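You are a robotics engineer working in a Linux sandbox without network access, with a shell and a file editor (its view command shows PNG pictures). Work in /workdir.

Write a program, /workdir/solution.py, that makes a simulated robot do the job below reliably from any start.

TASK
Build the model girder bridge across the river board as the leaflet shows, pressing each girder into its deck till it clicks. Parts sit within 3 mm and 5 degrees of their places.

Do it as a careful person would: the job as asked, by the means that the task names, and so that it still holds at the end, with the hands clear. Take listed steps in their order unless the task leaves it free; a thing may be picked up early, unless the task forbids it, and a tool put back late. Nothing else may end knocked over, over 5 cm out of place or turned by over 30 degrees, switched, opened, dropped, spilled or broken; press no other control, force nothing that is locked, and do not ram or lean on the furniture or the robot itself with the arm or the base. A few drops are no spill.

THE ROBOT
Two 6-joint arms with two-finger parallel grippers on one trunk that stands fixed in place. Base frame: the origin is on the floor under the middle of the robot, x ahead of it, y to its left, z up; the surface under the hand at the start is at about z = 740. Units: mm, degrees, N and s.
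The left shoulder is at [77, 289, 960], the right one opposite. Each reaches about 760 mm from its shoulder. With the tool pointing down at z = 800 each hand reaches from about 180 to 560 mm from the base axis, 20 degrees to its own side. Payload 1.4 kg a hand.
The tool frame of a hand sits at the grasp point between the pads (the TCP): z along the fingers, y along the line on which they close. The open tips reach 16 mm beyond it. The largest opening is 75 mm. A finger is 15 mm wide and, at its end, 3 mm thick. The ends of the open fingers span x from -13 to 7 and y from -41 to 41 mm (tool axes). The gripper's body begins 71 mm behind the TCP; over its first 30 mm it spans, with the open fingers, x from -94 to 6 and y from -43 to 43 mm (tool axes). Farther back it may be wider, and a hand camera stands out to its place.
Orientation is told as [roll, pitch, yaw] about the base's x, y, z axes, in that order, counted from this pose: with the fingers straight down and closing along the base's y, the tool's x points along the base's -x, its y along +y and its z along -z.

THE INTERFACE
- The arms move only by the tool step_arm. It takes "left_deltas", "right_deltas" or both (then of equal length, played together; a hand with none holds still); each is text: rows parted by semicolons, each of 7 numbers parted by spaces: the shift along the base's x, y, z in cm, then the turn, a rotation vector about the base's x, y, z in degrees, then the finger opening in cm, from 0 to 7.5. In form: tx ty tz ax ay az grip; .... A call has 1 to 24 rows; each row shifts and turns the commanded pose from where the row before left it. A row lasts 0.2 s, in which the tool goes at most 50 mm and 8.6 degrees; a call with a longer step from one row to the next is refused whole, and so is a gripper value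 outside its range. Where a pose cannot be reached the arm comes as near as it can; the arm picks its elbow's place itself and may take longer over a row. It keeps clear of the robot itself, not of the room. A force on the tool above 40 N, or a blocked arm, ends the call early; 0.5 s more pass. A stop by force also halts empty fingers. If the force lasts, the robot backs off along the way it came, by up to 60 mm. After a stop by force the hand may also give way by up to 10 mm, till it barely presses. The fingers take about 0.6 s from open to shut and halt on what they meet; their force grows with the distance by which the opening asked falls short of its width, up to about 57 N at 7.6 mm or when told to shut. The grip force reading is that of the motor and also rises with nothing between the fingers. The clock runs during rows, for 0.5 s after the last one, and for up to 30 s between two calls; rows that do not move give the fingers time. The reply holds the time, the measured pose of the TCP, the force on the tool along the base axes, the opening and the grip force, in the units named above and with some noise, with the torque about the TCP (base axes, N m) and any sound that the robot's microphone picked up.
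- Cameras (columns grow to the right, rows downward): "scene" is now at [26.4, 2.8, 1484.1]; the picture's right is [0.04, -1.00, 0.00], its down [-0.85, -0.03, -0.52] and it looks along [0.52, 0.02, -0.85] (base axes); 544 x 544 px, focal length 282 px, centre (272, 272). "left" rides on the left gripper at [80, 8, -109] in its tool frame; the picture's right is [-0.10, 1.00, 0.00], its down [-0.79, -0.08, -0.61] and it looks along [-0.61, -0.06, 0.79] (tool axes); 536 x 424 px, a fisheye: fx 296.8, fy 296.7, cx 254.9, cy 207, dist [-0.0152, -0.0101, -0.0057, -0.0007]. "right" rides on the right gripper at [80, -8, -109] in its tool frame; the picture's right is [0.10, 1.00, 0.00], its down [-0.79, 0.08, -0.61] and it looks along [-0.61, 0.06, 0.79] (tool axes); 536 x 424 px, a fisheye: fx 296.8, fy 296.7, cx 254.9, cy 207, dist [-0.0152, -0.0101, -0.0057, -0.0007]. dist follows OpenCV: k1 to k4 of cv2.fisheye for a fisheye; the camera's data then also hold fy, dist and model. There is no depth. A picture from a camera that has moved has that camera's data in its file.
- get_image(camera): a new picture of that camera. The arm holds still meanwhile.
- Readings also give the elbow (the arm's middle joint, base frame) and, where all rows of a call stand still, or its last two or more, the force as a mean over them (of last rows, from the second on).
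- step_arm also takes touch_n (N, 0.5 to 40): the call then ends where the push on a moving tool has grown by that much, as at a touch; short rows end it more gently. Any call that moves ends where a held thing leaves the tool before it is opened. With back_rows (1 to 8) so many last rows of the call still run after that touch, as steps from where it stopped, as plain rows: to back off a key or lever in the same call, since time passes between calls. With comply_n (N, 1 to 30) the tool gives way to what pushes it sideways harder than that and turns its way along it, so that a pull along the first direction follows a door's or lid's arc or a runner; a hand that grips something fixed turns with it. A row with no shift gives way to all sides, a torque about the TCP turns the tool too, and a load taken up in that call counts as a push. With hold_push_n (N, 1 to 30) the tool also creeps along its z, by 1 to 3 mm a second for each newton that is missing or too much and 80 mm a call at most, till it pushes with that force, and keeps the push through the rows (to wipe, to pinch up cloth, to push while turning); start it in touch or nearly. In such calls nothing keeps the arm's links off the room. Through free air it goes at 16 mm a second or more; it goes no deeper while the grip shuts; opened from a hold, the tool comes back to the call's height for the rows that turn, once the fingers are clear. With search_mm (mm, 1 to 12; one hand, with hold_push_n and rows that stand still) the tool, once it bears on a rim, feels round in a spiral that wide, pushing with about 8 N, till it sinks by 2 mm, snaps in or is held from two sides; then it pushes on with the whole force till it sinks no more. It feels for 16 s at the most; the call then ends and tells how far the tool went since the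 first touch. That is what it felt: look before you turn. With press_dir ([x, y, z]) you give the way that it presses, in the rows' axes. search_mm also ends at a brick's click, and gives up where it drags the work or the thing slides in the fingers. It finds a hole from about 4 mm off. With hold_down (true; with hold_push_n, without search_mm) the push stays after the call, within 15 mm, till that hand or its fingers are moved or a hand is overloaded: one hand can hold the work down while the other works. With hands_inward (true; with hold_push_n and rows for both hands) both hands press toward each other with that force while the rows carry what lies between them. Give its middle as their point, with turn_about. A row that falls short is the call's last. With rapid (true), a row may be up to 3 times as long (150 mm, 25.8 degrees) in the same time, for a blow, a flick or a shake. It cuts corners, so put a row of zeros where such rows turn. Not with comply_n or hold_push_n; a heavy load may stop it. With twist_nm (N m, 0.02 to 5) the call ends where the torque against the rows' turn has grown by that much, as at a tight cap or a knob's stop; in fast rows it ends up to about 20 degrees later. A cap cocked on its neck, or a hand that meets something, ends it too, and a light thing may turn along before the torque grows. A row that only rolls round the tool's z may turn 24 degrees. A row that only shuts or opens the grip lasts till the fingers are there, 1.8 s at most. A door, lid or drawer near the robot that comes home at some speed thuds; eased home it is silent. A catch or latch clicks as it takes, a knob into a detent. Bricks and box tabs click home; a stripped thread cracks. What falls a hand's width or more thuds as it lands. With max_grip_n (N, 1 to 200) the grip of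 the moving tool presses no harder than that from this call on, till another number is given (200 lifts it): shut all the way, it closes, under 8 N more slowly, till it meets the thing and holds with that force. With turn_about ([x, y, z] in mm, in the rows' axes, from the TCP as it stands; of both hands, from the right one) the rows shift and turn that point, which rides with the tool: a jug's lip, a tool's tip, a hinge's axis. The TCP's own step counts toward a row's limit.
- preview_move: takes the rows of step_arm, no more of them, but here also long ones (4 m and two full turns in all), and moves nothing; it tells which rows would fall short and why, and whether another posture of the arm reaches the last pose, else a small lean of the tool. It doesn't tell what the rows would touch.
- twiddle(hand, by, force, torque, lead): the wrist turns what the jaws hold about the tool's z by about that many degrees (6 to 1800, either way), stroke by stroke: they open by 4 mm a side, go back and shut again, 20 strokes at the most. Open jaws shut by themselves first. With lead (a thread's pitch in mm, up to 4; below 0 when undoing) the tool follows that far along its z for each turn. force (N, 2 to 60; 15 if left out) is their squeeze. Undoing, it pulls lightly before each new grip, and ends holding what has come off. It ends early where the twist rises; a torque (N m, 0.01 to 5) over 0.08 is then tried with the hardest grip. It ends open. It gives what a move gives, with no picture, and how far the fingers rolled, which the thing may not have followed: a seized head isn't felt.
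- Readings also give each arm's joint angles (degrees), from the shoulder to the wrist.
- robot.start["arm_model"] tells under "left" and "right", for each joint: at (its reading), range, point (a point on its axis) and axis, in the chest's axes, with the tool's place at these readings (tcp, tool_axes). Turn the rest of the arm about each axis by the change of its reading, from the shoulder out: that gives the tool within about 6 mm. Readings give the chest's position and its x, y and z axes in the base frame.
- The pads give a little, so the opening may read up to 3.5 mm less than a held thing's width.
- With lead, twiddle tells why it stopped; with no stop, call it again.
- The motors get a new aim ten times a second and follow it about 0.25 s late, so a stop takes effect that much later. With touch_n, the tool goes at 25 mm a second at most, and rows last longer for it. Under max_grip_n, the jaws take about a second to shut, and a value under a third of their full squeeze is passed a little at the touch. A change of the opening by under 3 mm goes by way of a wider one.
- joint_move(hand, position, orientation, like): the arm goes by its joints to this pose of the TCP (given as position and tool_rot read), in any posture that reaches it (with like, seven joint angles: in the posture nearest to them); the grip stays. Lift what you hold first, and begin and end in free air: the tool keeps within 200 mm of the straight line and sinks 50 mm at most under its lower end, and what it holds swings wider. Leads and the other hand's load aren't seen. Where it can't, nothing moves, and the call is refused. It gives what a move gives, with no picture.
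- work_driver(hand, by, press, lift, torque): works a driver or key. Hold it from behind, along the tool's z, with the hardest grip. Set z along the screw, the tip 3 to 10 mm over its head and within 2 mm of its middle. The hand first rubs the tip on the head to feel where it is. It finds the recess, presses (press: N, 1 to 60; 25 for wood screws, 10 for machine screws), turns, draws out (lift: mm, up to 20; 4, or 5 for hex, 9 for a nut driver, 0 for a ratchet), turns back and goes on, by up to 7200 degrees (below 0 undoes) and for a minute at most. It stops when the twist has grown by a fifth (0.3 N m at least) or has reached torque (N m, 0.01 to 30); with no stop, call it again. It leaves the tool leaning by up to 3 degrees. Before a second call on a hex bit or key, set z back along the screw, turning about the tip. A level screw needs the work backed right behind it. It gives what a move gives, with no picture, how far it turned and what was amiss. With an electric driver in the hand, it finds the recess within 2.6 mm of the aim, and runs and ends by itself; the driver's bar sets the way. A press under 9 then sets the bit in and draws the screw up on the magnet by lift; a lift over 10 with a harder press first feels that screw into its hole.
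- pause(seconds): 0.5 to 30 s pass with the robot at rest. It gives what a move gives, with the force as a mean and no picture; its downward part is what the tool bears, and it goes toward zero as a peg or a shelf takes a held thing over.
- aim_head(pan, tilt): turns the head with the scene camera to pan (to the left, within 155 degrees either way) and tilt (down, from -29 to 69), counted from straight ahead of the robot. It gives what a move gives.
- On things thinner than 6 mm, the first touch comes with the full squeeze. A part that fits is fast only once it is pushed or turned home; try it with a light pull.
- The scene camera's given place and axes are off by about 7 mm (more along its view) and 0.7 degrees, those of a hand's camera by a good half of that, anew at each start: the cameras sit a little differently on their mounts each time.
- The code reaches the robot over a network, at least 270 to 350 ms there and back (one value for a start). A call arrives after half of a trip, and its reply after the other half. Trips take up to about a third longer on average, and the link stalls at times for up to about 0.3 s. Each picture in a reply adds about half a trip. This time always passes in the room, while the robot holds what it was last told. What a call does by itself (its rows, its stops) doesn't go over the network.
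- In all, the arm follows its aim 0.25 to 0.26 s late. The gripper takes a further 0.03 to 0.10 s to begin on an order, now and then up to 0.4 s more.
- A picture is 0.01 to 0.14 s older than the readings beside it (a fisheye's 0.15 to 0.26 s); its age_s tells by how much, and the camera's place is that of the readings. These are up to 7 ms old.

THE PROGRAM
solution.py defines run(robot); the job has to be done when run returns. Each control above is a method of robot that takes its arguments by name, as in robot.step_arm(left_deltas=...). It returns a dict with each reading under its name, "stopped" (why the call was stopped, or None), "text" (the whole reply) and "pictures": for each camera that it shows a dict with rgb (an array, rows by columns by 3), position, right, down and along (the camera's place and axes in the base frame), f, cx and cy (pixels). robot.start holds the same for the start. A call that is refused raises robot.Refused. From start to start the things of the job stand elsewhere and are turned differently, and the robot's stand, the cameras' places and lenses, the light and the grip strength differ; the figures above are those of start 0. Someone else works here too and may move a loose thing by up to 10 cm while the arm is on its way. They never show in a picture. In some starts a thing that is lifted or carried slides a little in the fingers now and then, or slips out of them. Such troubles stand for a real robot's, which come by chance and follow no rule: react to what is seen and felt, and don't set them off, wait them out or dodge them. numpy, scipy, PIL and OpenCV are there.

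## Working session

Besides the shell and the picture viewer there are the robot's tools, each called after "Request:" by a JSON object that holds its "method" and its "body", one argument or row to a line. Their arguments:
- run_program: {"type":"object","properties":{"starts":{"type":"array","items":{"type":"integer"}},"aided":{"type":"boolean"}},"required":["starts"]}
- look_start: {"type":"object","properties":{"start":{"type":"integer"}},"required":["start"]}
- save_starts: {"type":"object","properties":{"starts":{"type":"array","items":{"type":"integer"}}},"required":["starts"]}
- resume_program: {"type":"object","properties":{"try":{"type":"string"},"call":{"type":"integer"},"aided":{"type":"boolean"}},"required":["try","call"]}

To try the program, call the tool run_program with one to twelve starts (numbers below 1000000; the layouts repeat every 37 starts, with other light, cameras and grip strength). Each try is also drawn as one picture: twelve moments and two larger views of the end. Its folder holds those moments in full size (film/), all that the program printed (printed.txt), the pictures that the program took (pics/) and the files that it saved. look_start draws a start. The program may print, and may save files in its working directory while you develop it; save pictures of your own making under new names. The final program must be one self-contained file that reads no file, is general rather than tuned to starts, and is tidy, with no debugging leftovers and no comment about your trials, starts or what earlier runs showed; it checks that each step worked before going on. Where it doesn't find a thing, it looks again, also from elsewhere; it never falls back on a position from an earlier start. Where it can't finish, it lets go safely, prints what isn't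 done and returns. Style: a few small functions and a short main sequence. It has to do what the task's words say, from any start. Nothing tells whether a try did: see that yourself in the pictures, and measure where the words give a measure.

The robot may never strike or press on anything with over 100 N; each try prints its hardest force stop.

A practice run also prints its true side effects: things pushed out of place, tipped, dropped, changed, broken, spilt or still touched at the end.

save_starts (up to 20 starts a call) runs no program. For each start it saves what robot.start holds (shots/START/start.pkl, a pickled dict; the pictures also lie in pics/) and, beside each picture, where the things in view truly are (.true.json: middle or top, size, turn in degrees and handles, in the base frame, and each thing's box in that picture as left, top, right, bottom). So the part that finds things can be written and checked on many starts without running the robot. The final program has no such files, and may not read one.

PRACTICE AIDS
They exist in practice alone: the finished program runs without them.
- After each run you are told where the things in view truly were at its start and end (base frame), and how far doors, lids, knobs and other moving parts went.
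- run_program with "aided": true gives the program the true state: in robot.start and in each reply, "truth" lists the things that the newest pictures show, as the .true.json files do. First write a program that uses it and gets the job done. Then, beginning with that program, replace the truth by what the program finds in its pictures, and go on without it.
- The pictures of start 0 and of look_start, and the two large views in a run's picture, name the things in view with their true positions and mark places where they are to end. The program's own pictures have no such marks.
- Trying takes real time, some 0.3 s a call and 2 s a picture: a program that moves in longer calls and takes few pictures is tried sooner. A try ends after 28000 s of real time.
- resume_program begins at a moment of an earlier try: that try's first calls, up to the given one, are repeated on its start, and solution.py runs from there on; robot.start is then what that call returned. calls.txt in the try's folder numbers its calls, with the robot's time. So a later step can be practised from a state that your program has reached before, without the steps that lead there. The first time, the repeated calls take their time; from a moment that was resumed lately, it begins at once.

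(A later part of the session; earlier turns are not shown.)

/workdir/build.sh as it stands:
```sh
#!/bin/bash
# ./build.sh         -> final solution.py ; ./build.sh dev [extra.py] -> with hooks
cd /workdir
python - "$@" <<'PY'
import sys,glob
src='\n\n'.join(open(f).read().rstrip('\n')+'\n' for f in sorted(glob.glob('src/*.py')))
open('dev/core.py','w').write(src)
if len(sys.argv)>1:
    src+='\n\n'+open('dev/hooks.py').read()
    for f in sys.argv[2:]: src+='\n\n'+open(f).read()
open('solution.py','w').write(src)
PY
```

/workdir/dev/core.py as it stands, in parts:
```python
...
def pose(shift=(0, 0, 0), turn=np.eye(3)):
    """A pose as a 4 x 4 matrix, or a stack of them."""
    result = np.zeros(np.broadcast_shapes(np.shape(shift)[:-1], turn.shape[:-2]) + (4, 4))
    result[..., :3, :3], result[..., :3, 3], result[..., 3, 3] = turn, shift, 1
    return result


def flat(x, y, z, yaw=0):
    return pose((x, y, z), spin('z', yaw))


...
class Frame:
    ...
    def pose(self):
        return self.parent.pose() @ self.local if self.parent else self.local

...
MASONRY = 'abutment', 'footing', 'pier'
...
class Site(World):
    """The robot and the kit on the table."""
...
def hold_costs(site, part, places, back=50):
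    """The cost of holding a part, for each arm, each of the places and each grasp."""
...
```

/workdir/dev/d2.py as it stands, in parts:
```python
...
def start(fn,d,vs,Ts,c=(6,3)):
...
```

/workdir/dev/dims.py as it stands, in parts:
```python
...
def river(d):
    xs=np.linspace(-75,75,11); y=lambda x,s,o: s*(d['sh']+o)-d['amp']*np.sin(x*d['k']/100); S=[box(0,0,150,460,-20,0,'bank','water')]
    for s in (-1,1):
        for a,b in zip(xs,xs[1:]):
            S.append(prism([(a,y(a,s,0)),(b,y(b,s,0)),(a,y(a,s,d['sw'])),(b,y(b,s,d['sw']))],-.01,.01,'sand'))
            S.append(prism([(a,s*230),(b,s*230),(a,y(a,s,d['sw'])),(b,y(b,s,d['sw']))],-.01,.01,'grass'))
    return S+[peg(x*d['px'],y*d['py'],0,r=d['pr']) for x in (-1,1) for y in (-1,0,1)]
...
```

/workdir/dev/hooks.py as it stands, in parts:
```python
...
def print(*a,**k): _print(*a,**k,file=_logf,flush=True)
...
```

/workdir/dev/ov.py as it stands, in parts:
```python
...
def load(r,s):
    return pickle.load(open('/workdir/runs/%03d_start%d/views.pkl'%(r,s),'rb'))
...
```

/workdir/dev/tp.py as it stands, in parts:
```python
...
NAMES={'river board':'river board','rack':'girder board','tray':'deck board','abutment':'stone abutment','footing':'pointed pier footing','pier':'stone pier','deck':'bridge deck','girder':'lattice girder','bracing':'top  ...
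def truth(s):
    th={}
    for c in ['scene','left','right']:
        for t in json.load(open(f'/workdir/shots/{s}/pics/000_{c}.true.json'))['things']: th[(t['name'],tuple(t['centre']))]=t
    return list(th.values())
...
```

View /workdir/v/a.png

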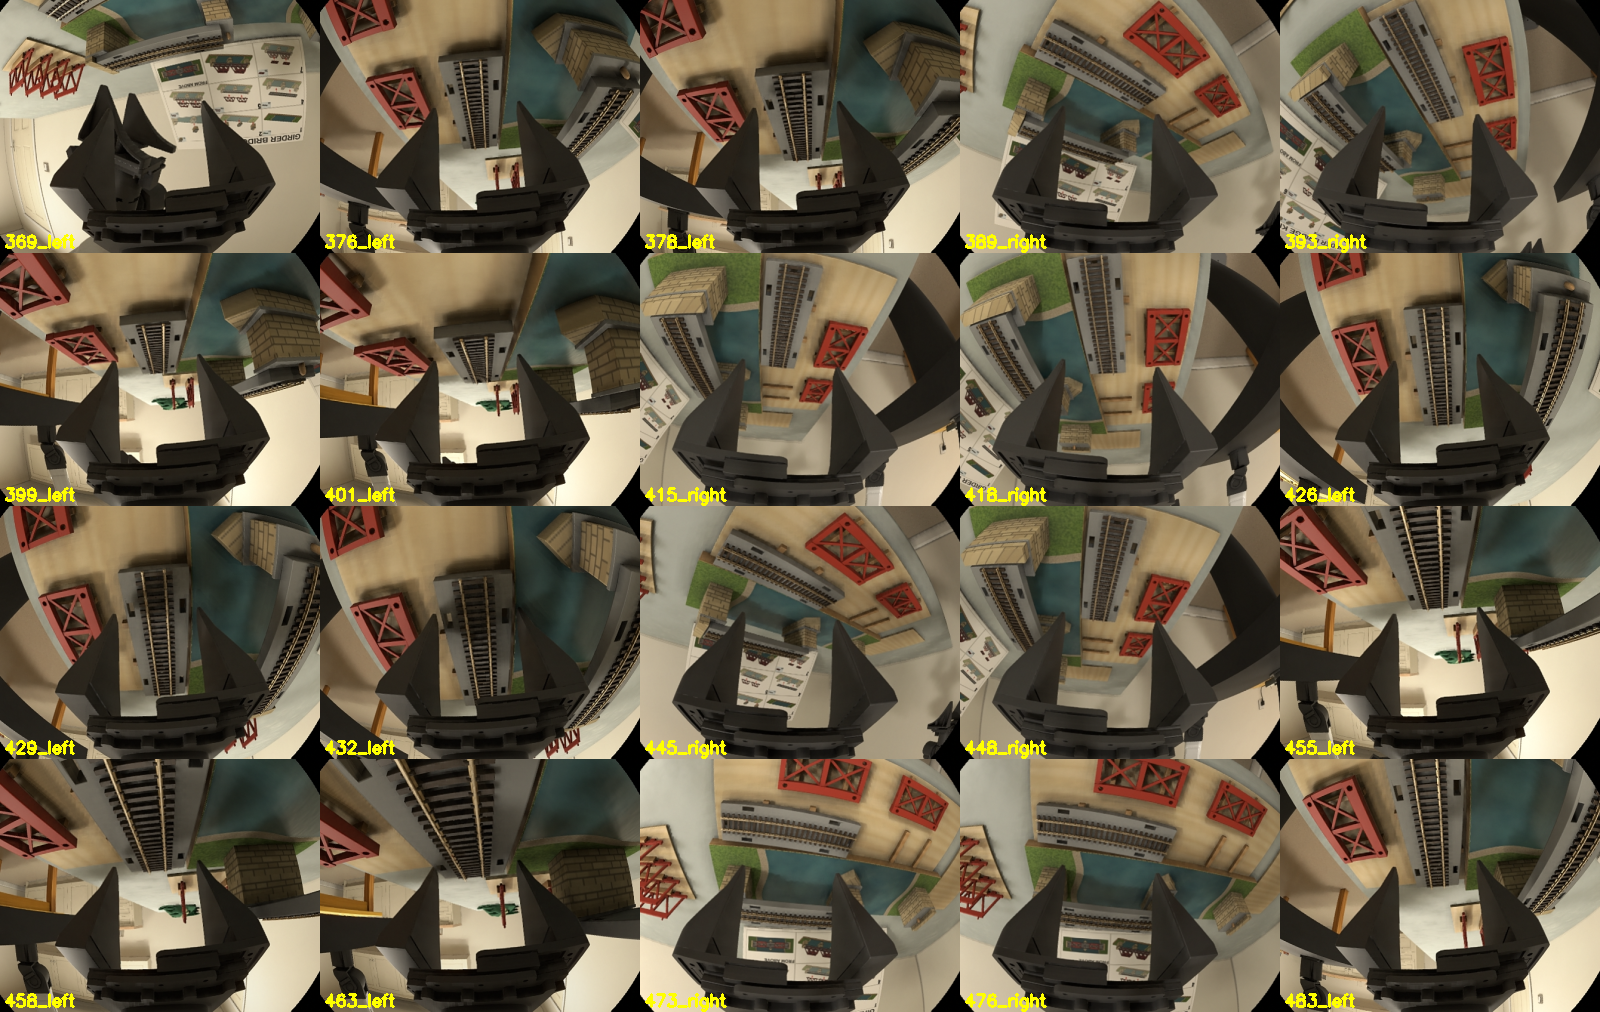

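```bash
cd /workdir && ./build.sh dev && cp dev/solution_032.py solution.py && cd dev && cat > far.py <<'EOF'
from tp import *
import core,os
class Bot:
    def __init__(s,n): s.start=pickle.load(open(f'/workdir/shots/{n}/start.pkl','rb'))
site=Site(Bot(6)); river=site.river; river.local=flat(535,-70,740); river.known=True; river.home=river.pose(); site.leaflet.local=pose(river.pose()[:3,3])
for name in MASONRY:
    p=site.parts[name][0]; k=p.kind; print(name,len(k.grasps)); yaws=range(0,360//len(k.turns),15)
    print('    ',' '.join('%3d'%y for y in yaws))
    for r in range(600,781,20):
        P=np.array([flat(60+r,300,740,y) for y in yaws]); c=hold_costs(site,p,P)[1]+k.costs
        print(r,'',' '.join('%3.0f'%v if v<np.inf else '  .' for v in c.min(1)))
R=[]
for n in range(37):
    for t in truth(n):
        if t['name'] in [NAMES[m] for m in MASONRY]:
            r=norm(np.array(t['centre'][:2])-(60,300))
            if r>570: R.append((round(r),n,t['name'].split()[-1]))
print(sorted(R))
EOF
python far.py
```

```text
abutment 478
       0  15  30  45  60  75  90 105 120 135 150 165 180 195 210 225 240 255 270 285 300 315 330 345
600    1   1   2   5   6  13  13  13   5   5   2   1   1   1   2   5   6  12  12  12   5   5   2   1
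620    3   4   4   7  16  13  13  13  16   7   4   4   3   4   4   7  13  13  13  13  13   7   4   4
640    4   4   5   9  16  16  16  16  16   9   5   4   4   4   5   9  16  14  13  14  16   9   5   4
660    5   6   8  18  27  17  16  17  27  13   8   6   5   6   8  18  17  16  16  16  17  13   8   6
680    7   8  10   .  28  27  27  27  28   .  10   8   7   8  10  21  18  17  17  17  18  27  10   8
700    8  10  14   .   .  29  28  29   .   .  13  10   8  10  14  27  20  18  18  18  20  27  13  10
720   13  13   .   .   .   .   .   .   .   .   .  13  13  13  35  31  22  20  19  20  22  31  36  13
740   16   .   .   .   .   .   .   .   .   .   .   .  16   .   .  34  32  21  20  21  32  34   .   .
760    .   .   .   .   .   .   .   .   .   .   .   .   .   .   .   .   .   .   .   .   .   .   .   .
780    .   .   .   .   .   .   .   .   .   .   .   .   .   .   .   .   .   .   .   .   .   .   .   .
footing 572
       0  15  30  45  60  75  90 105 120 135 150 165
600    7   7   7  10   7  15  15  15   7  10   7   7
620    8   8  10  12  19  19  19  19  19  12  10   8
640   10  10  11  19  19  20  20  20  19  15  11  10
660   10  11  14  22  22  22  23  22  22  22  14  11
680   14  14  16  23  23  24  24  24  23  23  16  14
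700   15  16  24  27  27   .   .   .  27  27  24  16
720    .   .   .   .   .   .   .   .   .   .   .   .
740    .   .   .   .   .   .   .   .   .   .   .   .
760    .   .   .   .   .   .   .   .   .   .   .   .
780    .   .   .   .   .   .   .   .   .   .   .   .
pier 632
       0  15  30  45  60  75  90 105 120 135 150 165
600    4   4   4   7   6  14  12  14   5   7   4   4
620    5   6   7  10  17  17  17  17  17   9   7   6
640    6   7   8  13  18  18  18  18  18  11   8   7
660    8   9  10  21  20  20  20  20  20  21  10   9
680   10  10  13  22  21  21  21  21  21  22  13  10
700   11  14  23  23  23  23  23  23  23  23  23  14
720   27   .  25  27  24  26  24  26  24  27  25   .
740    .   .   .   .   .   .   .   .   .   .   .   .
760    .   .   .   .   .   .   .   .   .   .   .   .
780    .   .   .   .   .   .   .   .   .   .   .   .
[(571, 7, 'pier'), (573, 30, 'abutment'), (584, 2, 'abutment'), (584, 8, 'abutment'), (588, 36, 'abutment'), (597, 29, 'pier'), (599, 26, 'abutment'), (600, 3, 'abutment'), (604, 9, 'abutment'), (604, 14, 'abutment'), (604, 32, 'abutment'), (609, 0, 'abutment'), (611, 17, 'abutment'), (611, 20, 'abutment'), (613, 11, 'abutment'), (617, 16, 'abutment'), (620, 5, 'pier'), (620, 25, 'abutment'), (625, 11, 'pier'), (627, 32, 'pier'), (629, 21, 'abutment'), (633, 3, 'abutment'), (648, 34, 'abutment'), (657, 28, 'abutment'), (658, 24, 'abutment'), (672, 6, 'abutment'), (684, 10, 'abutment')]
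```

```bash
cd /workdir; ls; cmp solution.py dev/solution_032.py && echo same; wc -l solution.py src/*.py; ls dev
```

```text
build.sh
crop.py
dev
pics
runs
shots
solution.py
src
start0
v
same
  1775 solution.py
    85 src/10_geometry.py
   225 src/20_shapes.py
   140 src/30_pictures.py
   140 src/40_filter.py
   269 src/50_arms.py
   138 src/60_site.py
   241 src/65_seeing.py
    47 src/70_plan.py
   244 src/80_skills.py
    64 src/85_boards.py
    81 src/87_mishaps.py
    85 src/90_job.py
  3534 total
D9.pkl
T9.pkl
T9b.pkl
all.sh
bd.py
c1.py
cal.py
cal2.py
cal3.py
cal4.py
cases.pkl
cmdq.py
col.pkl
col.py
cols.npy
core.py
cov.py
d2.py
d3.py
d4.py
dim2.py
dims.py
dr
drop.py
drops1.txt
dry.py
dry.txt
dry3.txt
dry_a.txt
dry_b.txt
e2.py
e3.py
e4.py
e5.py
edge.py
ev.py
ev_a.npy
ev_b.npy
ev_b2.npy
ev_base.npy
ev_c.npy
ev_c2.npy
evd.py
evf.py
evh.py
evh2.py
evt.py
evt2.py
evt3.py
exlib.py
f1.py
f2.py
f3.py
f4.py
f5.py
f6.py
far.py
fcases.pkl
fing.py
flip.py
hc.py
ho.py
hooks.py
hp.py
hv.py
kin.py
kin0.py
lay.py
left.pkl
m.py
mont.py
off.py
ov.py
pj.py
q1.py
q10.py
q2.py
q3.py
q4.py
q5.py
q6.py
q7.py
q8.py
q9.py
reach.py
rect.py
rel.py
right.pkl
riv.npy
rs.py
scan4.py
slides.py
solution_032.py
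src_023
src_024
src_025
src_026
src_027
src_028
src_029
src_030
src_031
src_032
src_033
st.py
sub.py
t1.py
t2.py
t3.py
t4.py
t5.py
t6.py
tau.py
tb.py
tf.py
th.py
tk.py
tp.py
tp2.py
tq.py
tr.py
trueq.py
tt.py
u.py
va.py
vb.py
vc.py
vis0.py
vis1.py
w1.txt
w2.txt
```

```bash
cd /workdir; cat src/80_skills.py src/87_mishaps.py src/90_job.py
```

```text
# ---------------------------------------------------------------- taking and placing

def check(site, eyes, *parts, wary=False, lenient=False):
    """Brings the places of the parts up to date by the given hands' cameras.

    If wary, it also looks round for loose parts. If lenient, they may be out of sight.
    """
    if any(arm.held and not arm.holds() for arm in site.arms):
        raise Trouble(f'the {site.part.name} slipped out of the fingers')
    views = [look(arm) for arm in eyes]
    for part in parts:
        before = part.pose()
        seen = [wary and not part.parent and find(site, view, part, middle_of(part), 110) or see(site, view, part)
                for view in views]
        moved = norm(gap(before, part.pose())[:3]) > 20 and not part.holder()
        if moved or not (any(seen) or lenient or part.seated or part.parent is site.rack):
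            raise Trouble(f'the {part.name} is not where it was')


def watch(part):
    """Brings the free hand to where its camera sees the held part from the side."""
    return gaze(part.parent.other, middle_of(part), 250, 30, held=part)


def cheapest(site, part, costs):
    """The arm and the grasp with the least cost."""
    if costs.min() == np.inf:
        raise Trouble(f'the {part.name} cannot be reached')
    side, grasp = part.tried = np.unravel_index(costs.argmin(), costs.shape)
    return site.arms[side], grasp


def guide(site, arm, part, grasp):
    """Guides the open hand onto a part by eye."""
    def tool(way):
        return backed(part.pose() @ part.kind.grasps[grasp], way)

    make_way(arm)
    arm.opening, arm.engaged = part.kind.openings[grasp], True
    arm.swing(tool(50))
    aims = [site.rack, part] if part.parent is site.rack else [part]
    check(site, [arm], *aims, wary=True)
    for way in 22, 0:
        arm.move(tool(way))
        check(site, [arm], *aims, lenient=not way or bool(part.parent))
    arm.move(tool(0))


def pinch(site, arm, part, grasp):
    guide(site, arm, part, grasp)
    arm.grip(0, part.kind.squeeze)
    if not arm.grips(part, grasp):
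        raise Trouble(f'the fingers missed the {part.name}')


def let_go(arm):
    """Opens the hand and draws it back. Fingers in the lattice of a bracing would wedge there if opened wide."""
    arm.relax()
    arm.held = None
    if arm.world.part.name != 'bracing' or arm.width > 20:
        arm.grip(arm.width + 16)
    elif not arm.opening:
        arm.grip(arm.width + 7)
    tools = [backed(arm.pose(), way) for way in (55, 45, 35, 27)]
    tool = next((tool for tool in tools if arm.margin(tool) > 0), tools[-1])
    if arm.margin(tool) > -8:
        arm.slide(tool)
    arm.engaged = False


def pick(site, part, costs):
    """Takes a part from where it lies, or from the other hand."""
    arm, grasp = cheapest(site, part, costs)
    pinch(site, arm, part, grasp)
    part.attach(arm, 1.5)
    arm.held, part.grasp = part, grasp
    if arm.other.held:
        let_go(arm.other)
    else:
        arm.slide(raised(arm.pose(), 28))
    if part.name != 'girder':
        check(site, [arm], part)


class Landing:
    """The setting down of a held part onto a place on a base."""

    def __init__(self, site, part, base, place, depth):
        self.site, self.part, self.base, self.place, self.depth = site, part, base, place, depth
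        self.arm, self.eyes, self.aim = part.parent, [part.parent], np.zeros(2)

    def tool(self, height, aside=(0, 0), tilt=(0, 0)):
        offset = pose((*self.aim + aside, height), spin('xy', tilt))
        return self.base.pose() @ self.place @ offset @ inv(self.part.local)

    def pushing(self, tool, force):
        """The command under which the part, at this tool pose, presses down with a force."""
        return self.arm.joints_for(tool) + self.arm.strain((tool @ self.part.local)[:3, 3], (0, 0, -force))

    def miss(self, eyes):
        """Looks how far the part is off its place."""
        check(self.site, eyes, *dict.fromkeys([self.site.river, self.base, self.part]))
        return gap(np.eye(4), inv(self.base.pose() @ self.place) @ self.part.pose())

    def approach(self):
        make_way(self.arm)
        self.arm.swing(self.tool(self.depth + 22))
        if self.part.name not in MASONRY:
            self.eyes.insert(0, watch(self.part))
        check(self.site, self.eyes[:1], self.site.river, self.part, wary=True)

    def hover(self, height, *slant):
        self.arm.slide(self.tool(height + 8, *slant))
        self.miss(self.eyes)
        tool = self.tool(0)[None]
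        if min(self.arm.margin(tool), hand_room(tool, self.arm.width, self.site.obstacles())) < -5:
            raise Trouble(f'the {self.part.name} has turned in the fingers')
        for above in 4.5, 2, 0:
            self.arm.move(self.tool(height + above, *slant), 99)

    def lower(self):
        self.hover(self.depth + 1.5)
        self.arm.go(self.arm.joints_for(self.tool(-4)), pace=3)

    def feed(self, side):
        """Lowers a girder lightly: straight, or tilted to a side and drawn along till its tabs catch in their slots."""
        def ease(sign):
            return min(self.arm.margin(self.tool(self.depth + 12, tilt=(0, 5 * sign))), 5)

        side = max(side, -side, key=ease)
        ahead = abs(side) * np.sign(self.part.local[2, 1])
        drag, tilt = 2 * np.array([side, ahead]), np.array([-2.5 * ahead, 5 * side])
        low = self.depth + 2.4 * abs(side)
        self.hover(low + 1.5, -drag, tilt)
        tools = (self.tool(low, -drag, tilt), self.tool(low - 1, 1.5 * drag, tilt),
                 self.tool(self.depth - 2, 1.5 * drag, tilt * (0, 1)), self.tool(self.depth - 3))
        keys = [self.arm.rest] + [self.pushing(tool, 1.7) for tool in tools]
        self.arm.play(np.vstack([np.linspace(a, b, 4 + 2 * abs(side))[1:] for a, b in zip(keys, keys[1:])]))

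    def press(self):
        """Presses a girder down, harder and harder, till it clicks or is seen to be all the way down."""
        self.aim = np.zeros(2)
        for force in 3, 7, 14:
            if not self.part.clicked:
                self.arm.go(self.pushing(self.tool(0), force), pace=5)
        self.part.clicked = self.part.clicked or self.miss(self.eyes[:1])[2] < 1.8

    def settle(self, attempt):
        """One try at getting the part all the way down. A miss shifts the aim of the next."""
        girder = self.part.name == 'girder'
        side = (0, 1, 0, -1)[attempt % 4] * girder
        self.feed(side) if girder else self.lower()
        miss = np.zeros(6) if self.part.clicked else self.miss(self.eyes[:1])
        if girder and miss[2] < self.depth - .5:
            self.press()
        elif not side:
            self.aim = np.clip(.6 * (self.aim - miss[:2]), -1.5, 1.5)
        self.arm.relax()
        return self.part.clicked if girder else miss[2] < 2.5

    def release(self):
        """Lets go, and makes sure that the part has stayed behind."""
        arm, part, hold = self.arm, self.part, self.part.local
        part.attach(self.site.river, 1)
        let_go(arm)
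        try:
            self.miss(self.eyes[:1])
        except Trouble:
            arm.engaged = True
            arm.grip(0, part.kind.squeeze)
            if arm.grips(part, part.grasp):
                arm.held = part
                part.attach(arm, 3, hold)
            raise


def set_down(site, part, base, place, depth):
    landing = Landing(site, part, base, place, depth)
    landing.approach()
    if not any(landing.settle(attempt) for attempt in range(10)):
        raise Trouble(f'the {part.name} does not go onto its place')
    landing.release()


def hand_over(site, part, route, place):
    giver = part.parent
    make_way(giver)
    giver.swing(place @ inv(part.local))
    check(site, [watch(part)], part)
    costs = meeting_costs(site, part, part.pose()[None])[:, 0] + route.onward + part.kind.clash[part.grasp]
    costs[site.arms.index(giver)] = np.inf
    pick(site, part, costs)


def filled(site, name, base, seat):
    """Whether a part sits right on a seat. If so, it counts as built in from now on."""
    for part in site.parts[name]:
        for turn in part.kind.turns:
            place = base.pose() @ seat @ flat(0, 0, 0, turn)
            miss = gap(place, part.pose())
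            near = norm(miss[:2]) < 4.5 and abs(miss[2]) < 2.7 + 3 * part.clicked and norm(miss[3:]) < 4
            if near and part.known and not part.holder() and (part.clicked or name != 'girder'):
                part.attach(site.river, .3, inv(site.river.pose()) @ place)
                part.seated = True
                return True
    return False


def install(site, name, base, seat):
    """Brings the handiest part of a kind to a seat on a base."""
    def pick_costs(part):
        return hold_costs(site, part, part.pose()[None])[:, 0] + route.onward

    if not any(arm.held for arm in site.arms):
        search(site, site.parts[name])
    if filled(site, name, base, seat):
        return
    parts = [part for part in site.parts[name] if part.known and not (part.seated or part.clicked)]
    if not parts:
        raise Trouble(f'no {name} was found')
    route = Route(site, parts[0], base, seat)
    site.part = part = min(parts, key=lambda part: -1 if part.holder() else pick_costs(part).min())
    if part.parent is site.rack and pick_costs(part).min() > route.onward.min() + 35:
        shift(site, site.rack, max(site.rack.pose()[0, 3] - 28, 400))
        site.part = part
    for _ in range(5):
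        if not part.holder():
            pick(site, part, pick_costs(part))
        part.grasp = part.kind.nearest(inv(part.local), part.kind.widths[part.grasp])
        options = route.options[site.arms.index(part.parent), :, part.grasp]
        stop, place = route.stops[options.argmin()]
        if options.min() == np.inf:
            lay_aside(site, part.parent)
            raise Trouble(f'the {name} has to be taken anew')
        if stop == 'meeting':
            hand_over(site, part, route, place)
        elif stop == 'rest':
            set_down(site, part, site.river, place, 0)
            part.attach(None, 1)
        else:
            set_down(site, part, base, place, part.kind.depth)
            break
    if not filled(site, name, base, seat):
        raise Trouble(f'the {name} does not sit right')
# ---------------------------------------------------------------- mishaps

def relocate(site, part):
    part.attach(None, 2)
    part.known = find(site, gaze_at(site, part), part, middle_of(part), 120) or part is site.river
    if part.known and part.name not in BOARDS:
        confirm(site, part)
    return part.known


def give_up_rack(site):
    """Without the rack, its girders have to be looked for one by one."""
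    for girder in site.rack.group()[1:]:
        girder.attach(None, 2)
        girder.known = False


def lay_aside(site, arm):
    """Puts the held part down on a free spot nearby."""
    points = carry(arm.held.pose(), arm.held.points[::3])
    shifts = grid(range(-200, 1, 40), range(-160, 161, 40), [TABLE + 14 - points[:, 2].min()])
    tools, others = pose(shifts) @ arm.pose(), site.obstacles()
    room = np.minimum(hand_room(tools, arm.width, others), clearance(points + shifts[:, None], others))
    tool = tools[(effort(arm, tools) - room + norm(shifts, axis=1) / 100).argmin()]
    arm.swing(raised(tool, 30))
    arm.slide(raised(tool, -8))
    let_go(arm)


def recover(site):
    """Brings the hands clear after a mishap and looks for the part in work.

    If a hand still holds it, it is only lifted; after several mishaps in a row it is put down, to be taken anew.
    """
    part = site.part
    part.doubt_grasp()
    for arm in site.arms:
        if arm.engaged and (part.clicked or not arm.holds()):
            let_go(arm)
    for arm in site.arms:
        if arm.held:
            arm.relax()
            with suppress(Trouble):
                arm.slide(raised(arm.pose(), 25))
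            if site.mishaps % 5:
                return
            lay_aside(site, arm)
    if site.rack in (part, part.parent) and not relocate(site, site.rack):
        give_up_rack(site)
    elif not (part.seated or part.parent is site.rack and see(site, gaze_at(site, part), part)):
        relocate(site, part)


def persist(site, action, *jobs):
    """Does an action for each job. After a mishap it recovers and tries again, with empty hands another job first."""
    waiting = list(jobs)
    while waiting:
        try:
            if site.mishaps:
                recover(site)
                if not any(arm.held for arm in site.arms):
                    waiting.append(waiting.pop(0))
            action(site, *waiting[0])
            waiting, site.mishaps = waiting[1:], 0
        except Trouble as trouble:
            site.mishaps += 1
            if site.mishaps > 14:
                raise
            print(f'Trying again: {trouble}.')


def withdraw(site):
    """Empties both hands and takes them away from the work."""
    for arm in site.arms:
        with suppress(Trouble):
            if arm.holds() and not arm.held.clicked:
                lay_aside(site, arm)
        with suppress(Trouble):
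            if arm.engaged:
                let_go(arm)
            park(arm)
# ---------------------------------------------------------------- the job

def get_bearings(site):
    """Measures where each camera sits on its hand, finds the boards and learns each arm's errors from the river."""
    river = site.river
    for arm in site.arms:
        site.match(View(site.robot.start['pictures'][arm.name], arm.camera), [arm.hand], .2)
        arm.camera.tint = None
    river.known = any(find(site, view, river, (550, 0), 200) for view in overviews(site))
    if not river.known:
        raise Trouble('the river board was not found')
    site.leaflet.local = pose(river.pose()[:3, 3])
    for arm in site.arms:
        for y, way, lean, turn in (40, 330, 10, 0), (150, 220, 10, -50), (150, 220, 10, 50), (90, 200, 40, 0):
            see(site, look(gaze(arm, carry(river.pose(), (0, y * arm.side, 20)), way, lean, turn)), river)
    river.home = river.pose()
    if spot_tray(site):
        site.tray.home = site.tray.pose()


def survey(site, names, x, y):
    """Finds the loose parts of some kinds, starting where the kit keeps them beside the river board."""
    parts = [part for name in names for part in site.parts[name] if not part.known]
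    for part in parts:
        part.local = site.river.home @ pose((x, y, 0))
    search(site, parts)


def find_rack(site):
    for x, girder in zip((-75, -25, 25, 75), site.parts['girder']):
        girder.attach(site.rack, (.5, 2, .3, .2, 1.5, .3), flat(x, 0, 7))
        girder.known = True
    survey(site, ['rack'], -100, -370)
    if site.rack.known:
        site.rack.home = site.rack.pose()
    else:
        give_up_rack(site)


def inspect(site):
    """Looks over the whole bridge with both hands."""
    unseen = [part for parts in site.parts.values() for part in parts if part.seated]
    for arm in site.arms:
        for y, lean in (50, 45), (140, 20):
            view = look(gaze(arm, carry(site.river.pose(), (0, y * arm.side, 90)), 260, lean))
            see(site, view, site.river)
            unseen = [part for part in unseen if not see(site, view, part)]
    if unseen:
        raise Trouble(f'the {unseen[0].name} is not seen in its place')


def build(site):
    """The steps of the leaflet: abutments and footing, pier, decks, far girders, near girders, bracings."""
    def girders(x):
        return [('girder', deck, flat(x * np.sign(deck.local[0, 0]), 0, 2)) for deck in decks]

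    river, rack = site.river, site.rack
    persist(site, draw_near, (river, 535, river_limit(site)))
    persist(site, find_rack, ())
    persist(site, survey, (['deck', 'bracing'], -200, 0), (MASONRY, -130, 370))
    persist(site, install, ('abutment', river, flat(0, -182.6, 20, 180)), ('abutment', river, flat(0, 182.6, 20)),
            ('footing', river, flat(0, 0, 20)))
    persist(site, install, ('pier', river, flat(0, 0, 40)))
    persist(site, install, *[('deck', river, flat(0, 92 * sign, 76)) for sign in SIGNS])
    decks = sorted(site.parts['deck'], key=lambda deck: -deck.pose()[:2, 3] @ (1, .05))
    persist(site, install, *girders(23.5))
    persist(site, draw_near, (rack, 475, 483))
    persist(site, install, *girders(-23.5))
    persist(site, install, *[('bracing', deck, flat(0, 0, 75)) for deck in decks])
    persist(site, put_back, [rack], [river])
    persist(site, put_back, [site.tray])


def run(robot):
    site = Site(robot)
    try:
        get_bearings(site)
        build(site)
        inspect(site)
        print('The bridge is built.')
    except (Trouble, robot.Refused) as trouble:
        missing = [name for name, parts in site.parts.items() for part in parts if not (part.seated or name in BOARDS)]
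        print(f'Stopped, as {trouble}. Not yet built in: {", ".join(missing) or "nothing"}.')
    finally:
        withdraw(site)
```

```bash
cd /workdir; cat src/10_geometry.py src/20_shapes.py src/70_plan.py src/85_boards.py
```

```text
"""Builds the model girder bridge.

One filter holds the places of all parts and the errors of both arms and all cameras; every picture refines it by
matching the edges of the parts' known shapes. Lengths are in mm, angles in degrees. The frame of a part has x across
the bridge, y along it and z up from the middle of its foot.
"""
import itertools
from contextlib import suppress
from functools import lru_cache

import cv2
import numpy as np
from numpy.linalg import inv, norm
from scipy.linalg import block_diag
from scipy.ndimage import gaussian_filter1d
from scipy.spatial import ConvexHull
from scipy.spatial.transform import Rotation

TABLE = 740.
SIGNS = (-1, 1)
DOWN = np.diag([-1., 1, -1])
RANDOM = np.random.default_rng(0)


class Trouble(Exception):
    """A step did not work."""


# ---------------------------------------------------------------- geometry

def spin(axes, angles):
    return Rotation.from_euler(axes, angles, degrees=True).as_matrix()


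def pose(shift=(0, 0, 0), turn=np.eye(3)):
    """A pose as a 4 x 4 matrix, or a stack of them."""
    result = np.zeros(np.broadcast_shapes(np.shape(shift)[:-1], turn.shape[:-2]) + (4, 4))
    result[..., :3, :3], result[..., :3, 3], result[..., 3, 3] = turn, shift, 1
    return result


def flat(x, y, z, yaw=0):
    return pose((x, y, z), spin('z', yaw))


def raised(place, height):
    return pose((0, 0, height)) @ place


def carry(place, points):
    return np.asarray(points, float) @ place[:3, :3].T + place[:3, 3]


def unit(vectors):
    return vectors / (norm(vectors, axis=-1, keepdims=True) + 1e-12)


def yaw_of(place):
    return np.degrees(np.arctan2(place[1, 0], place[0, 0]))


def twist(change):
    return pose(change[:3], Rotation.from_rotvec(change[3:], degrees=True).as_matrix())


def gap(start, end):
    """The shift and the rotation vector, in the outer axes, that lead from one pose to the other."""
    turn = Rotation.from_matrix(end[:3, :3] @ start[:3, :3].T).as_rotvec(degrees=True)
    return np.r_[end[:3, 3] - start[:3, 3], turn]


def backed(tool, way):
    return tool @ pose((0, 0, -way))


def grid(*values):
    return np.array(list(itertools.product(*values)), float)


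def adjoint(place):
    """Turns a small motion in a frame's own axes into one about the outer origin."""
    turn = place[:3, :3]
    return np.block([[turn, np.radians(np.cross(place[:3, 3], turn.T)).T], [np.zeros((3, 3)), turn]])


# ---------------------------------------------------------------- shapes

# Per material, measured against the table top: log red/green, log blue/green, log brightness and log texture,
# first their means and then their spreads.
MATERIALS = {
    'other': (0, 0, -.3, -3.5, .4, .4, .9, 1.2),
    'table': (0, 0, -.05, -5.5, .02, .03, .3, .6),
    'wood': (.15, -.23, -.03, -5.3, .045, .08, .3, .8),
    'grass': (-.17, -.56, -.48, -4, .04, .08, .3, .5),
    'water': (-.26, .07, -.55, -5.1, .06, .06, .35, .6),
    'sand': (.09, -.13, -.08, -4.5, .04, .07, .3, .5),
    'timber': (.21, -.31, -.5, -3.7, .08, .12, .4, .7),
    'stone': (.13, -.21, -.32, -3.5, .035, .06, .35, .55),
    'grey': (.02, .02, -.21, -4.6, .025, .035, .25, .9),
    'track': (.09, -.06, -.75, -2.1, .06, .08, .4, .5),
    'brass': (.12, -.12, -.35, -2.1, .05, .08, .4, .4),
    'hole': (.1, -.05, -1, -2.3, .25, .15, .6, .7),
    'red': (.92, -.21, -.7, -3.3, .18, .11, .4, .9),
    'black': (.03, .03, -1.1, -3.8, .12, .12, .45, .8),
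}
PAINT = {name: number for number, name in enumerate(MATERIALS)}
COLOURS = np.array(list(MATERIALS.values()), np.float32)
SHADE = np.float32([.045, -.07, -1])

# Cross sections of a finger in the tool frame: z, x of its back, y of its inner and of its outer face.
FINGER = np.array([(16, -5.1, 0, 1.1), (10, -12.1, 0, 2.6), (-12, -29.2, .4, 6.5), (-25, -40.4, 1.1, 11.9),
                   (-44, -60, 1.9, 19.7), (-54, -94, 2.3, 22.4), (-70, -94, 2.6, 23)])


class Solid:
    """A convex piece of a body."""

    def __init__(self, corners, side, top=None):
        self.corners = corners = np.array(corners, float)
        hull = ConvexHull(corners)
        self.planes = hull.equations[np.unique(hull.equations.round(4) + 0., axis=0, return_index=True)[1]]
        touch = np.abs(corners @ self.planes[:, :3].T + self.planes[:, 3]) < 1e-3
        self.edges = [corners[[i, j]] for i, j in itertools.combinations(hull.vertices, 2)
                      if (touch[i] & touch[j]).sum() > 1]
        self.paint = np.where(self.planes[:, 2] > .99, PAINT[top or side], PAINT[side])
        self.triangles = corners[hull.simplices]
        self.low, self.high = corners.min(0), corners.max(0)
        self.middle, self.radius = (self.low + self.high) / 2, norm(self.high - self.low) / 2


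def prism(outline, low, high, *paints):
    return Solid([(x, y, z) for x, y in outline for z in (low, high)], *paints)


def block(x, y, width, length, low, high, *paints):
    return prism([(x + i * width / 2, y + j * length / 2) for i in SIGNS for j in SIGNS], low, high, *paints)


def bar(start, end, width):
    side = unit(np.subtract(end, start)) @ [[0, 1], [-1, 0]] * width / 2
    return [start + side, start - side, end + side, end - side]


def ring(x, y, radius):
    return [(x + radius * np.cos(a), y + radius * np.sin(a)) for a in np.radians(np.arange(0, 360, 45))]


def peg(x, y, z, height=9):
    levels = (3, 0), (3, height - 3), (1.6, height)
    return Solid([(*point, z + rise) for radius, rise in levels for point in ring(x, y, radius)], 'timber')


def masonry(length, width, height):
    return [block(0, 0, length - 1.4, width - 2, 0, height - 3, 'stone'),
            block(0, 0, length, width, height - 3, height, 'grey')]


def river_shape():
    def strip(xs, sign, inner, outer, paint):
        shore = [(x, sign * y - 5.2 * np.sin(x / 20.2) * (y < 230)) for x in xs for y in (inner, outer)]
        return prism(shore, 19.99, 20.01, paint)

    cuts = np.linspace(-75, 75, 11)
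    bands = (140.2, 152.5, 'sand'), (152.5, 230, 'grass')
    return ([block(0, 0, 150, 460, 1.4, 20, 'timber', 'water')]
            + [strip(xs, sign, *band) for xs in zip(cuts, cuts[1:]) for sign in SIGNS for band in bands]
            + [peg(22 * i, 182.6 * j, 20, 10) for i in SIGNS for j in (-1, 0, 1)])


def abutment_shape():
    return masonry(76, 40, 56) + [block(0, 11.5, 74.2, 15, 56, 66, 'stone'), peg(0, -6.5, 56)]


def footing_shape():
    points = [prism([(37.3 * i, 20), (37.3 * i, -20), (58 * i, 0)], 0, 17, 'stone') for i in SIGNS]
    return masonry(76, 42, 20) + points + [peg(22 * i, 0, 20) for i in SIGNS]


def pier_shape():
    return masonry(68, 34, 36) + [peg(0, 8.7 * i, 36) for i in SIGNS]


def deck_shape():
    return ([block(0, 0, 58, 183, 0, 10, 'grey'), block(0, 0, 30.2, 178, 10, 12, 'track')]
            + [block(x, y, 5.8, 14.8, z - .01, z + .01, 'hole') for x, y, z in grid((-23.5, 23.5), (-55, 55), (0, 10))]
            + [prism(ring(0, 83.7 * j, 3.5), -.01, .01, 'hole') for j in SIGNS]
            + [block(8.7 * i, 0, 1.4, 182, 12, 15, 'brass') for i in SIGNS])


def girder_shape():
    def strut(foot, head):
        return Solid([(x, y, z) for y, z in bar((foot, 10.8), (head, 67.4), 4.4) for x in (-2, 2)], 'red')

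    struts = (78.3, 52.5), (26, 51.7), (26.3, .3)
    return ([block(0, 0, 5, 170, 8, 14, 'red'), block(0, 0, 5, 107.4, 62, 73, 'red')]
            + [block(0, 55 * i, 5, 14, 0, 8, 'red') for i in SIGNS]
            + [block(0, 42 * i, 2.7, 2.7, 73, 80, 'red') for i in SIGNS]
            + [strut(foot * i, head * i) for foot, head in struts for i in SIGNS])


def bracing_shape():
    return ([block(23.65 * i, 0, 10.7, 100, 0, 8, 'red') for i in SIGNS]
            + [prism(ring(23.6 * i, 42 * j, 2.3), 7.99, 8.01, 'hole') for i in SIGNS for j in SIGNS]
            + [block(0, y, 36.6, 5.8, 1, 7, 'red') for y in (-47.1, 0, 47.1)]
            + [prism(bar((-18.3 * i, 1.8 * j), (18.3 * i, 45.5 * j), 3), 4, 5.5, 'red') for i in SIGNS for j in SIGNS])


def rack_shape():
    rails = [block(x + 5.6 * i, 0, 5, 80, 6, 20.5, 'wood') for x in (-75, -25, 25, 75) for i in SIGNS]
    return [block(0, 0, 199, 189, 0, 6, 'wood')] + rails


def tray_shape():
    cleats = (43, 78, 7), (43, 138, 7), (-43, 46, 5), (-43, 104, 5)
    return ([block(0, 0, 160, 420, 0, 6, 'wood')]
            + [block(x, y * i, 64, width, 6, 13, 'wood') for x, y, width in cleats for i in SIGNS])


@lru_cache
def hand_shape(opening):
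    """A hand in the tool frame: twelve pieces of fingers, then the body and the camera."""
    def corners(sign, z, back, inner, outer):
        return [(x, sign * (opening / 2 + y), z) for x in (back, 6.5) for y in (inner, outer)]

    return ([Solid(corners(sign, *a) + corners(sign, *b), 'black')
             for a, b in zip(FINGER, FINGER[1:]) for sign in SIGNS]
            + [block(x, 0, 31, 90, -86, -68, 'black') for x in (-80, -49, -18)]
            + [block(-55, 0, 82, 62, -125, -86, 'black'), block(-44, 0, 80, 94, -200, -125, 'black'),
               block(28, 0, 84, 24, -125, -105, 'black'), block(86, 0, 36, 44, -135, -98, 'black')])


def link_shapes():
    """The forearm and the wrist, roughly, in the frames of their joints."""
    cube = grid(SIGNS, SIGNS, SIGNS) * 40
    return [Solid(np.vstack([cube, cube + (245, 0, 60)]), 'other')], [block(35, 0, 140, 70, -40, 80, 'black')]


def edge_points(solids, spacing):
    """Points along all edges, and the step from each to the next."""
    points, steps = [], []
    for start, end in (edge for solid in solids for edge in solid.edges):
        count = int(norm(end - start) / spacing + .3)
        points += [start + (end - start) * (i + .5) / count for i in range(count)]
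        steps += [(end - start) / max(count, 1)] * count
    return np.array(points), np.array(steps)


def face_points(solids, count=400):
    """Random points on the outer faces: place, normal times area, and material."""
    corners = np.concatenate([solid.triangles for solid in solids])
    areas = np.cross(corners[:, 1] - corners[:, 0], corners[:, 2] - corners[:, 0]) / 2
    owners = np.repeat(solids, [len(solid.triangles) for solid in solids])
    chosen = RANDOM.choice(len(corners), count, p=norm(areas, axis=1) / norm(areas, axis=1).sum())
    points = (RANDOM.dirichlet((1, 1, 1), count)[:, None] @ corners[chosen])[:, 0]
    faces = [(solid.planes @ np.r_[point, 1]).argmax() for solid, point in zip(owners[chosen], points)]
    normals = np.array([solid.planes[face, :3] for solid, face in zip(owners[chosen], faces)])
    paint = np.array([solid.paint[face] for solid, face in zip(owners[chosen], faces)])
    outside = np.c_[points + .005 * normals, np.ones(count)].T
    free = np.min([(solid.planes @ outside).max(0) for solid in solids], 0) > 0
    return points[free], normals[free] * norm(areas, axis=1).sum() / count, paint[free]


def distance(points, solids):
    """How far points lie outside the solids, up to 30 mm."""
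    result = np.full(points.shape[:-1], 30.)
    low, high = np.min([solid.low for solid in solids], 0), np.max([solid.high for solid in solids], 0)
    near = ((points > low - 30) & (points < high + 30)).all(-1)
    if near.any():
        points = np.c_[points[near], np.ones(near.sum())].T
        thick = [solid for solid in solids if solid.high[2] - solid.low[2] > .1]
        result[near] = np.min([(solid.planes @ points).max(0) for solid in thick], 0)
    return np.minimum(result, 30)


def hand_skin():
    """Points all over the shut hand, and how each moves as it opens."""
    sections = np.vstack([FINGER, (FINGER[2:5] + FINGER[1:4]) / 2])
    finger = np.array([(x, y, z) for z, back, inner, outer in sections
                       for x in np.linspace(back, 6.5, 2 - int(back / 13)) for y in (inner, max(outer, 3))])
    rest = hand_shape(0)[12:]
    rest = np.unique(np.vstack([edge_points(rest, 22)[0]] + [solid.corners for solid in rest]), axis=0)
    jaws = np.repeat([.5, -.5, 0], [len(finger), len(finger), len(rest)])
    return np.vstack([finger, finger * (1, -1, 1), rest]), np.outer(jaws, (0, 1, 0))


HAND_SKIN, HAND_JAWS = hand_skin()


def cast(eye, rays, bodies):
    """Where rays first meet the bodies: distance, material and the face's normal."""
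    depth, paint, normal = np.full(len(rays), 1e9), np.zeros(len(rays), int), np.zeros((len(rays), 3))
    for body in bodies:
        place = body.pose()
        origin, ways = carry(inv(place), eye), rays @ place[:3, :3]
        for solid in body.solids:
            toward = solid.middle - origin
            outside = toward @ toward - solid.radius ** 2
            near = np.flatnonzero(ways @ toward > (np.sqrt(outside) if outside > 0 else -1e9))
            if len(near):
                rate = ways[near] @ solid.planes[:, :3].T + 1e-12
                reach = -(solid.planes @ np.r_[origin, 1]) / rate
                entries = np.where(rate < 0, reach, -1e9)
                entry, face = entries.max(1), entries.argmax(1)
                hit = (entry > 0) & (entry < np.where(rate > 0, reach, 1e9).min(1)) & (entry < depth[near])
                near, face = near[hit], face[hit]
                depth[near], paint[near] = entry[hit], solid.paint[face]
                normal[near] = solid.planes[face, :3] @ place[:3, :3].T
    return depth, paint, normal


# ---------------------------------------------------------------- planning

def hold_costs(site, part, places, back=50):
    """The cost of holding a part, for each arm, each of the places and each grasp."""
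    tools = places[:, None] @ part.kind.grasps
    costs = np.array([effort(arm, tools, back) for arm in site.arms])
    costs += np.maximum(TABLE + 105 - (tools @ site.arms[0].bracket)[..., 2, 3], 0) / 8
    able = costs.min(0) < np.inf
    openings = np.broadcast_to(part.kind.openings, able.shape)[able]
    for way in 0, 40:
        room = hand_room(backed(tools[able], way), openings, site.obstacles(part))
        costs[:, able] += np.where(room > -3, 5 * np.exp(-np.abs(room) / 4) - 10 * np.minimum(room, 0), np.inf)
    return costs


def meeting_costs(site, part, places):
    """The same for a handover, where each wrist should keep to its own side."""
    wrists = backed(places[:, None] @ part.kind.grasps, 170)[..., 1, 3]
    return hold_costs(site, part, places) + [np.maximum(90 - arm.side * wrists, 0) / 8 for arm in site.arms]


class Route:
    """The best ways to bring a part to its seat: straight, by a rest on the water, or from hand to hand.

    For each arm and grasp, `options` has the cost of the remaining way by each stop, and `onward` the least of them.
    """

    def __init__(self, site, part, base, seat):
        kind, river = part.kind, site.river.pose()
        seats = np.array([seat @ flat(0, 0, 0, turn) for turn in kind.turns])
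        rests = np.array([flat(-20, y, 20, yaw) for y, yaw in grid((-90, 90), range(0, 360, 30))])
        rests = rests if kind.name in MASONRY else rests[:0]
        tilts = [(0, 0), (0, -90), (0, 90)] + [(-90, 0), (90, 0)] * (kind.name == 'deck')
        turns = np.array([(*tilt, yaw) for tilt in tilts for yaw in range(0, 360, 30)])
        meetings = pose((max(river[0, 3] - 150, 340), 0, 890), spin('xyz', turns)) @ pose(-part.points.mean(0))
        stops = ('seat', seats), ('rest', rests), ('meeting', meetings)
        self.stops = [(what, place) for what, places in stops for place in places]
        seat = hold_costs(site, part, base.pose() @ seats, 25) + np.where(kind.firm, kind.doubts[:, None], np.inf)
        rest = hold_costs(site, part, river @ rests)
        meeting = meeting_costs(site, part, meetings) + norm(turns[:, :2], axis=1, keepdims=True) / 30
        self.onward = seat.min(1) + kind.costs
        for _ in range(2):
            retake = (rest + self.onward[:, None]).min((0, 2))[:, None]
            takeover = [[(kind.clash[:, cost < np.inf] + cost[cost < np.inf]).min(1, initial=np.inf) for cost in costs]
                        for costs in (meeting + self.onward[:, None])[::-1]]
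            self.options = np.hstack([seat, rest + retake + 10, meeting + takeover + 12])
            self.onward = self.options.min(1) + kind.costs + kind.doubts
# ---------------------------------------------------------------- moving the boards

def drag(site, arm, board, goal):
    """Slides a board along x step by step, with a force that grows while it sticks."""
    start, way, force = arm.pose(), np.sign(goal - board.pose()[0, 3]), 1.5
    for _ in range(40):
        before, step = arm.pose(), min(way * (goal - board.pose()[0, 3]), 9 - 3 * way)
        if step < 2.5:
            return
        tool = pose((before[0, 3] - start[0, 3] + way * step, 0, 0)) @ start
        arm.go(arm.joints_for(tool) + arm.strain(before[:3, 3], force * np.array([way, 0, .25 * (way > 0)])), pace=20)
        moved = gap(before, arm.pose())[:3] * (1, 1, 0)
        force = min(force + 1.5 * (way * moved[0] < step / 2), 17)
        board.local = pose(moved) @ board.local
        board.loosen((2, 2, 0, 0, 0, .5))
        check(site, [arm], board)


def shift(site, board, *goals):
    """Slides a board to each of the goals in turn. It is held by a peg or a rail, or else pushed at its side."""
    kind, site.part, way = board.kind, board, goals[0] - board.pose()[0, 3]
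    costs = hold_costs(site, board, board.pose()[None])[:, 0] + kind.costs + kind.doubts
    costs += [effort(arm, pose((way, 0, 0)) @ board.pose() @ kind.grasps) for arm in site.arms]
    costs += 30 - clearance(load_points(raised(board.pose(), 55) @ kind.grasps, PAD[None]), board.group()[1:])
    if board is site.river:
        costs += np.where(kind.firm == (way < 0), 5 * np.abs(kind.grasps[:, 0, 1]) + 3 * kind.grasps[:, 2, 2], np.inf)
    arm, grasp = cheapest(site, board, costs)
    (pinch if kind.firm[grasp] else guide)(site, arm, board, grasp)
    for goal in goals:
        drag(site, arm, board, goal)
    let_go(arm)
    if abs(board.pose()[0, 3] - goals[-1]) > 14:
        raise Trouble(f'the {board.name} does not slide')


def river_limit(site):
    """The farthest x of the river board at which each arm still reaches the far girder of its own span."""
    girder, home = site.parts['girder'][0], site.river.home
    for x in range(556, 520, -3):
        seats = pose((x - home[0, 3], 0, 0)) @ home @ [flat(23.5, 92 * side, 78) for side in SIGNS]
        costs = (hold_costs(site, girder, seats, 25) + girder.kind.costs)[..., girder.kind.firm].min(-1)
        if costs.diagonal().max() < 6 or x < home[0, 3] - 82:
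            break
    return x


def draw_near(site, board, wish, limit):
    """Draws a far board toward the wished x, and a little back again to leave room beside it.

    It goes no farther from its place than it may stay, unless it would then lie beyond the limit.
    """
    if board.known:
        goal = min(max(board.home[0, 3] - 38, wish), limit)
        if board.pose()[0, 3] > min(goal + 12, limit + 3):
            shift(site, board, goal - 17, goal)


def put_back(site, board):
    """Slides a board back if it lies too far before the place where it was found."""
    if board.home is not None:
        board.known = spot_tray(site) if board is site.tray else relocate(site, board)
        search(site, [board])
        if board.known and board.pose()[0, 3] < board.home[0, 3] - 43:
            shift(site, board, board.home[0, 3] - 28)
```

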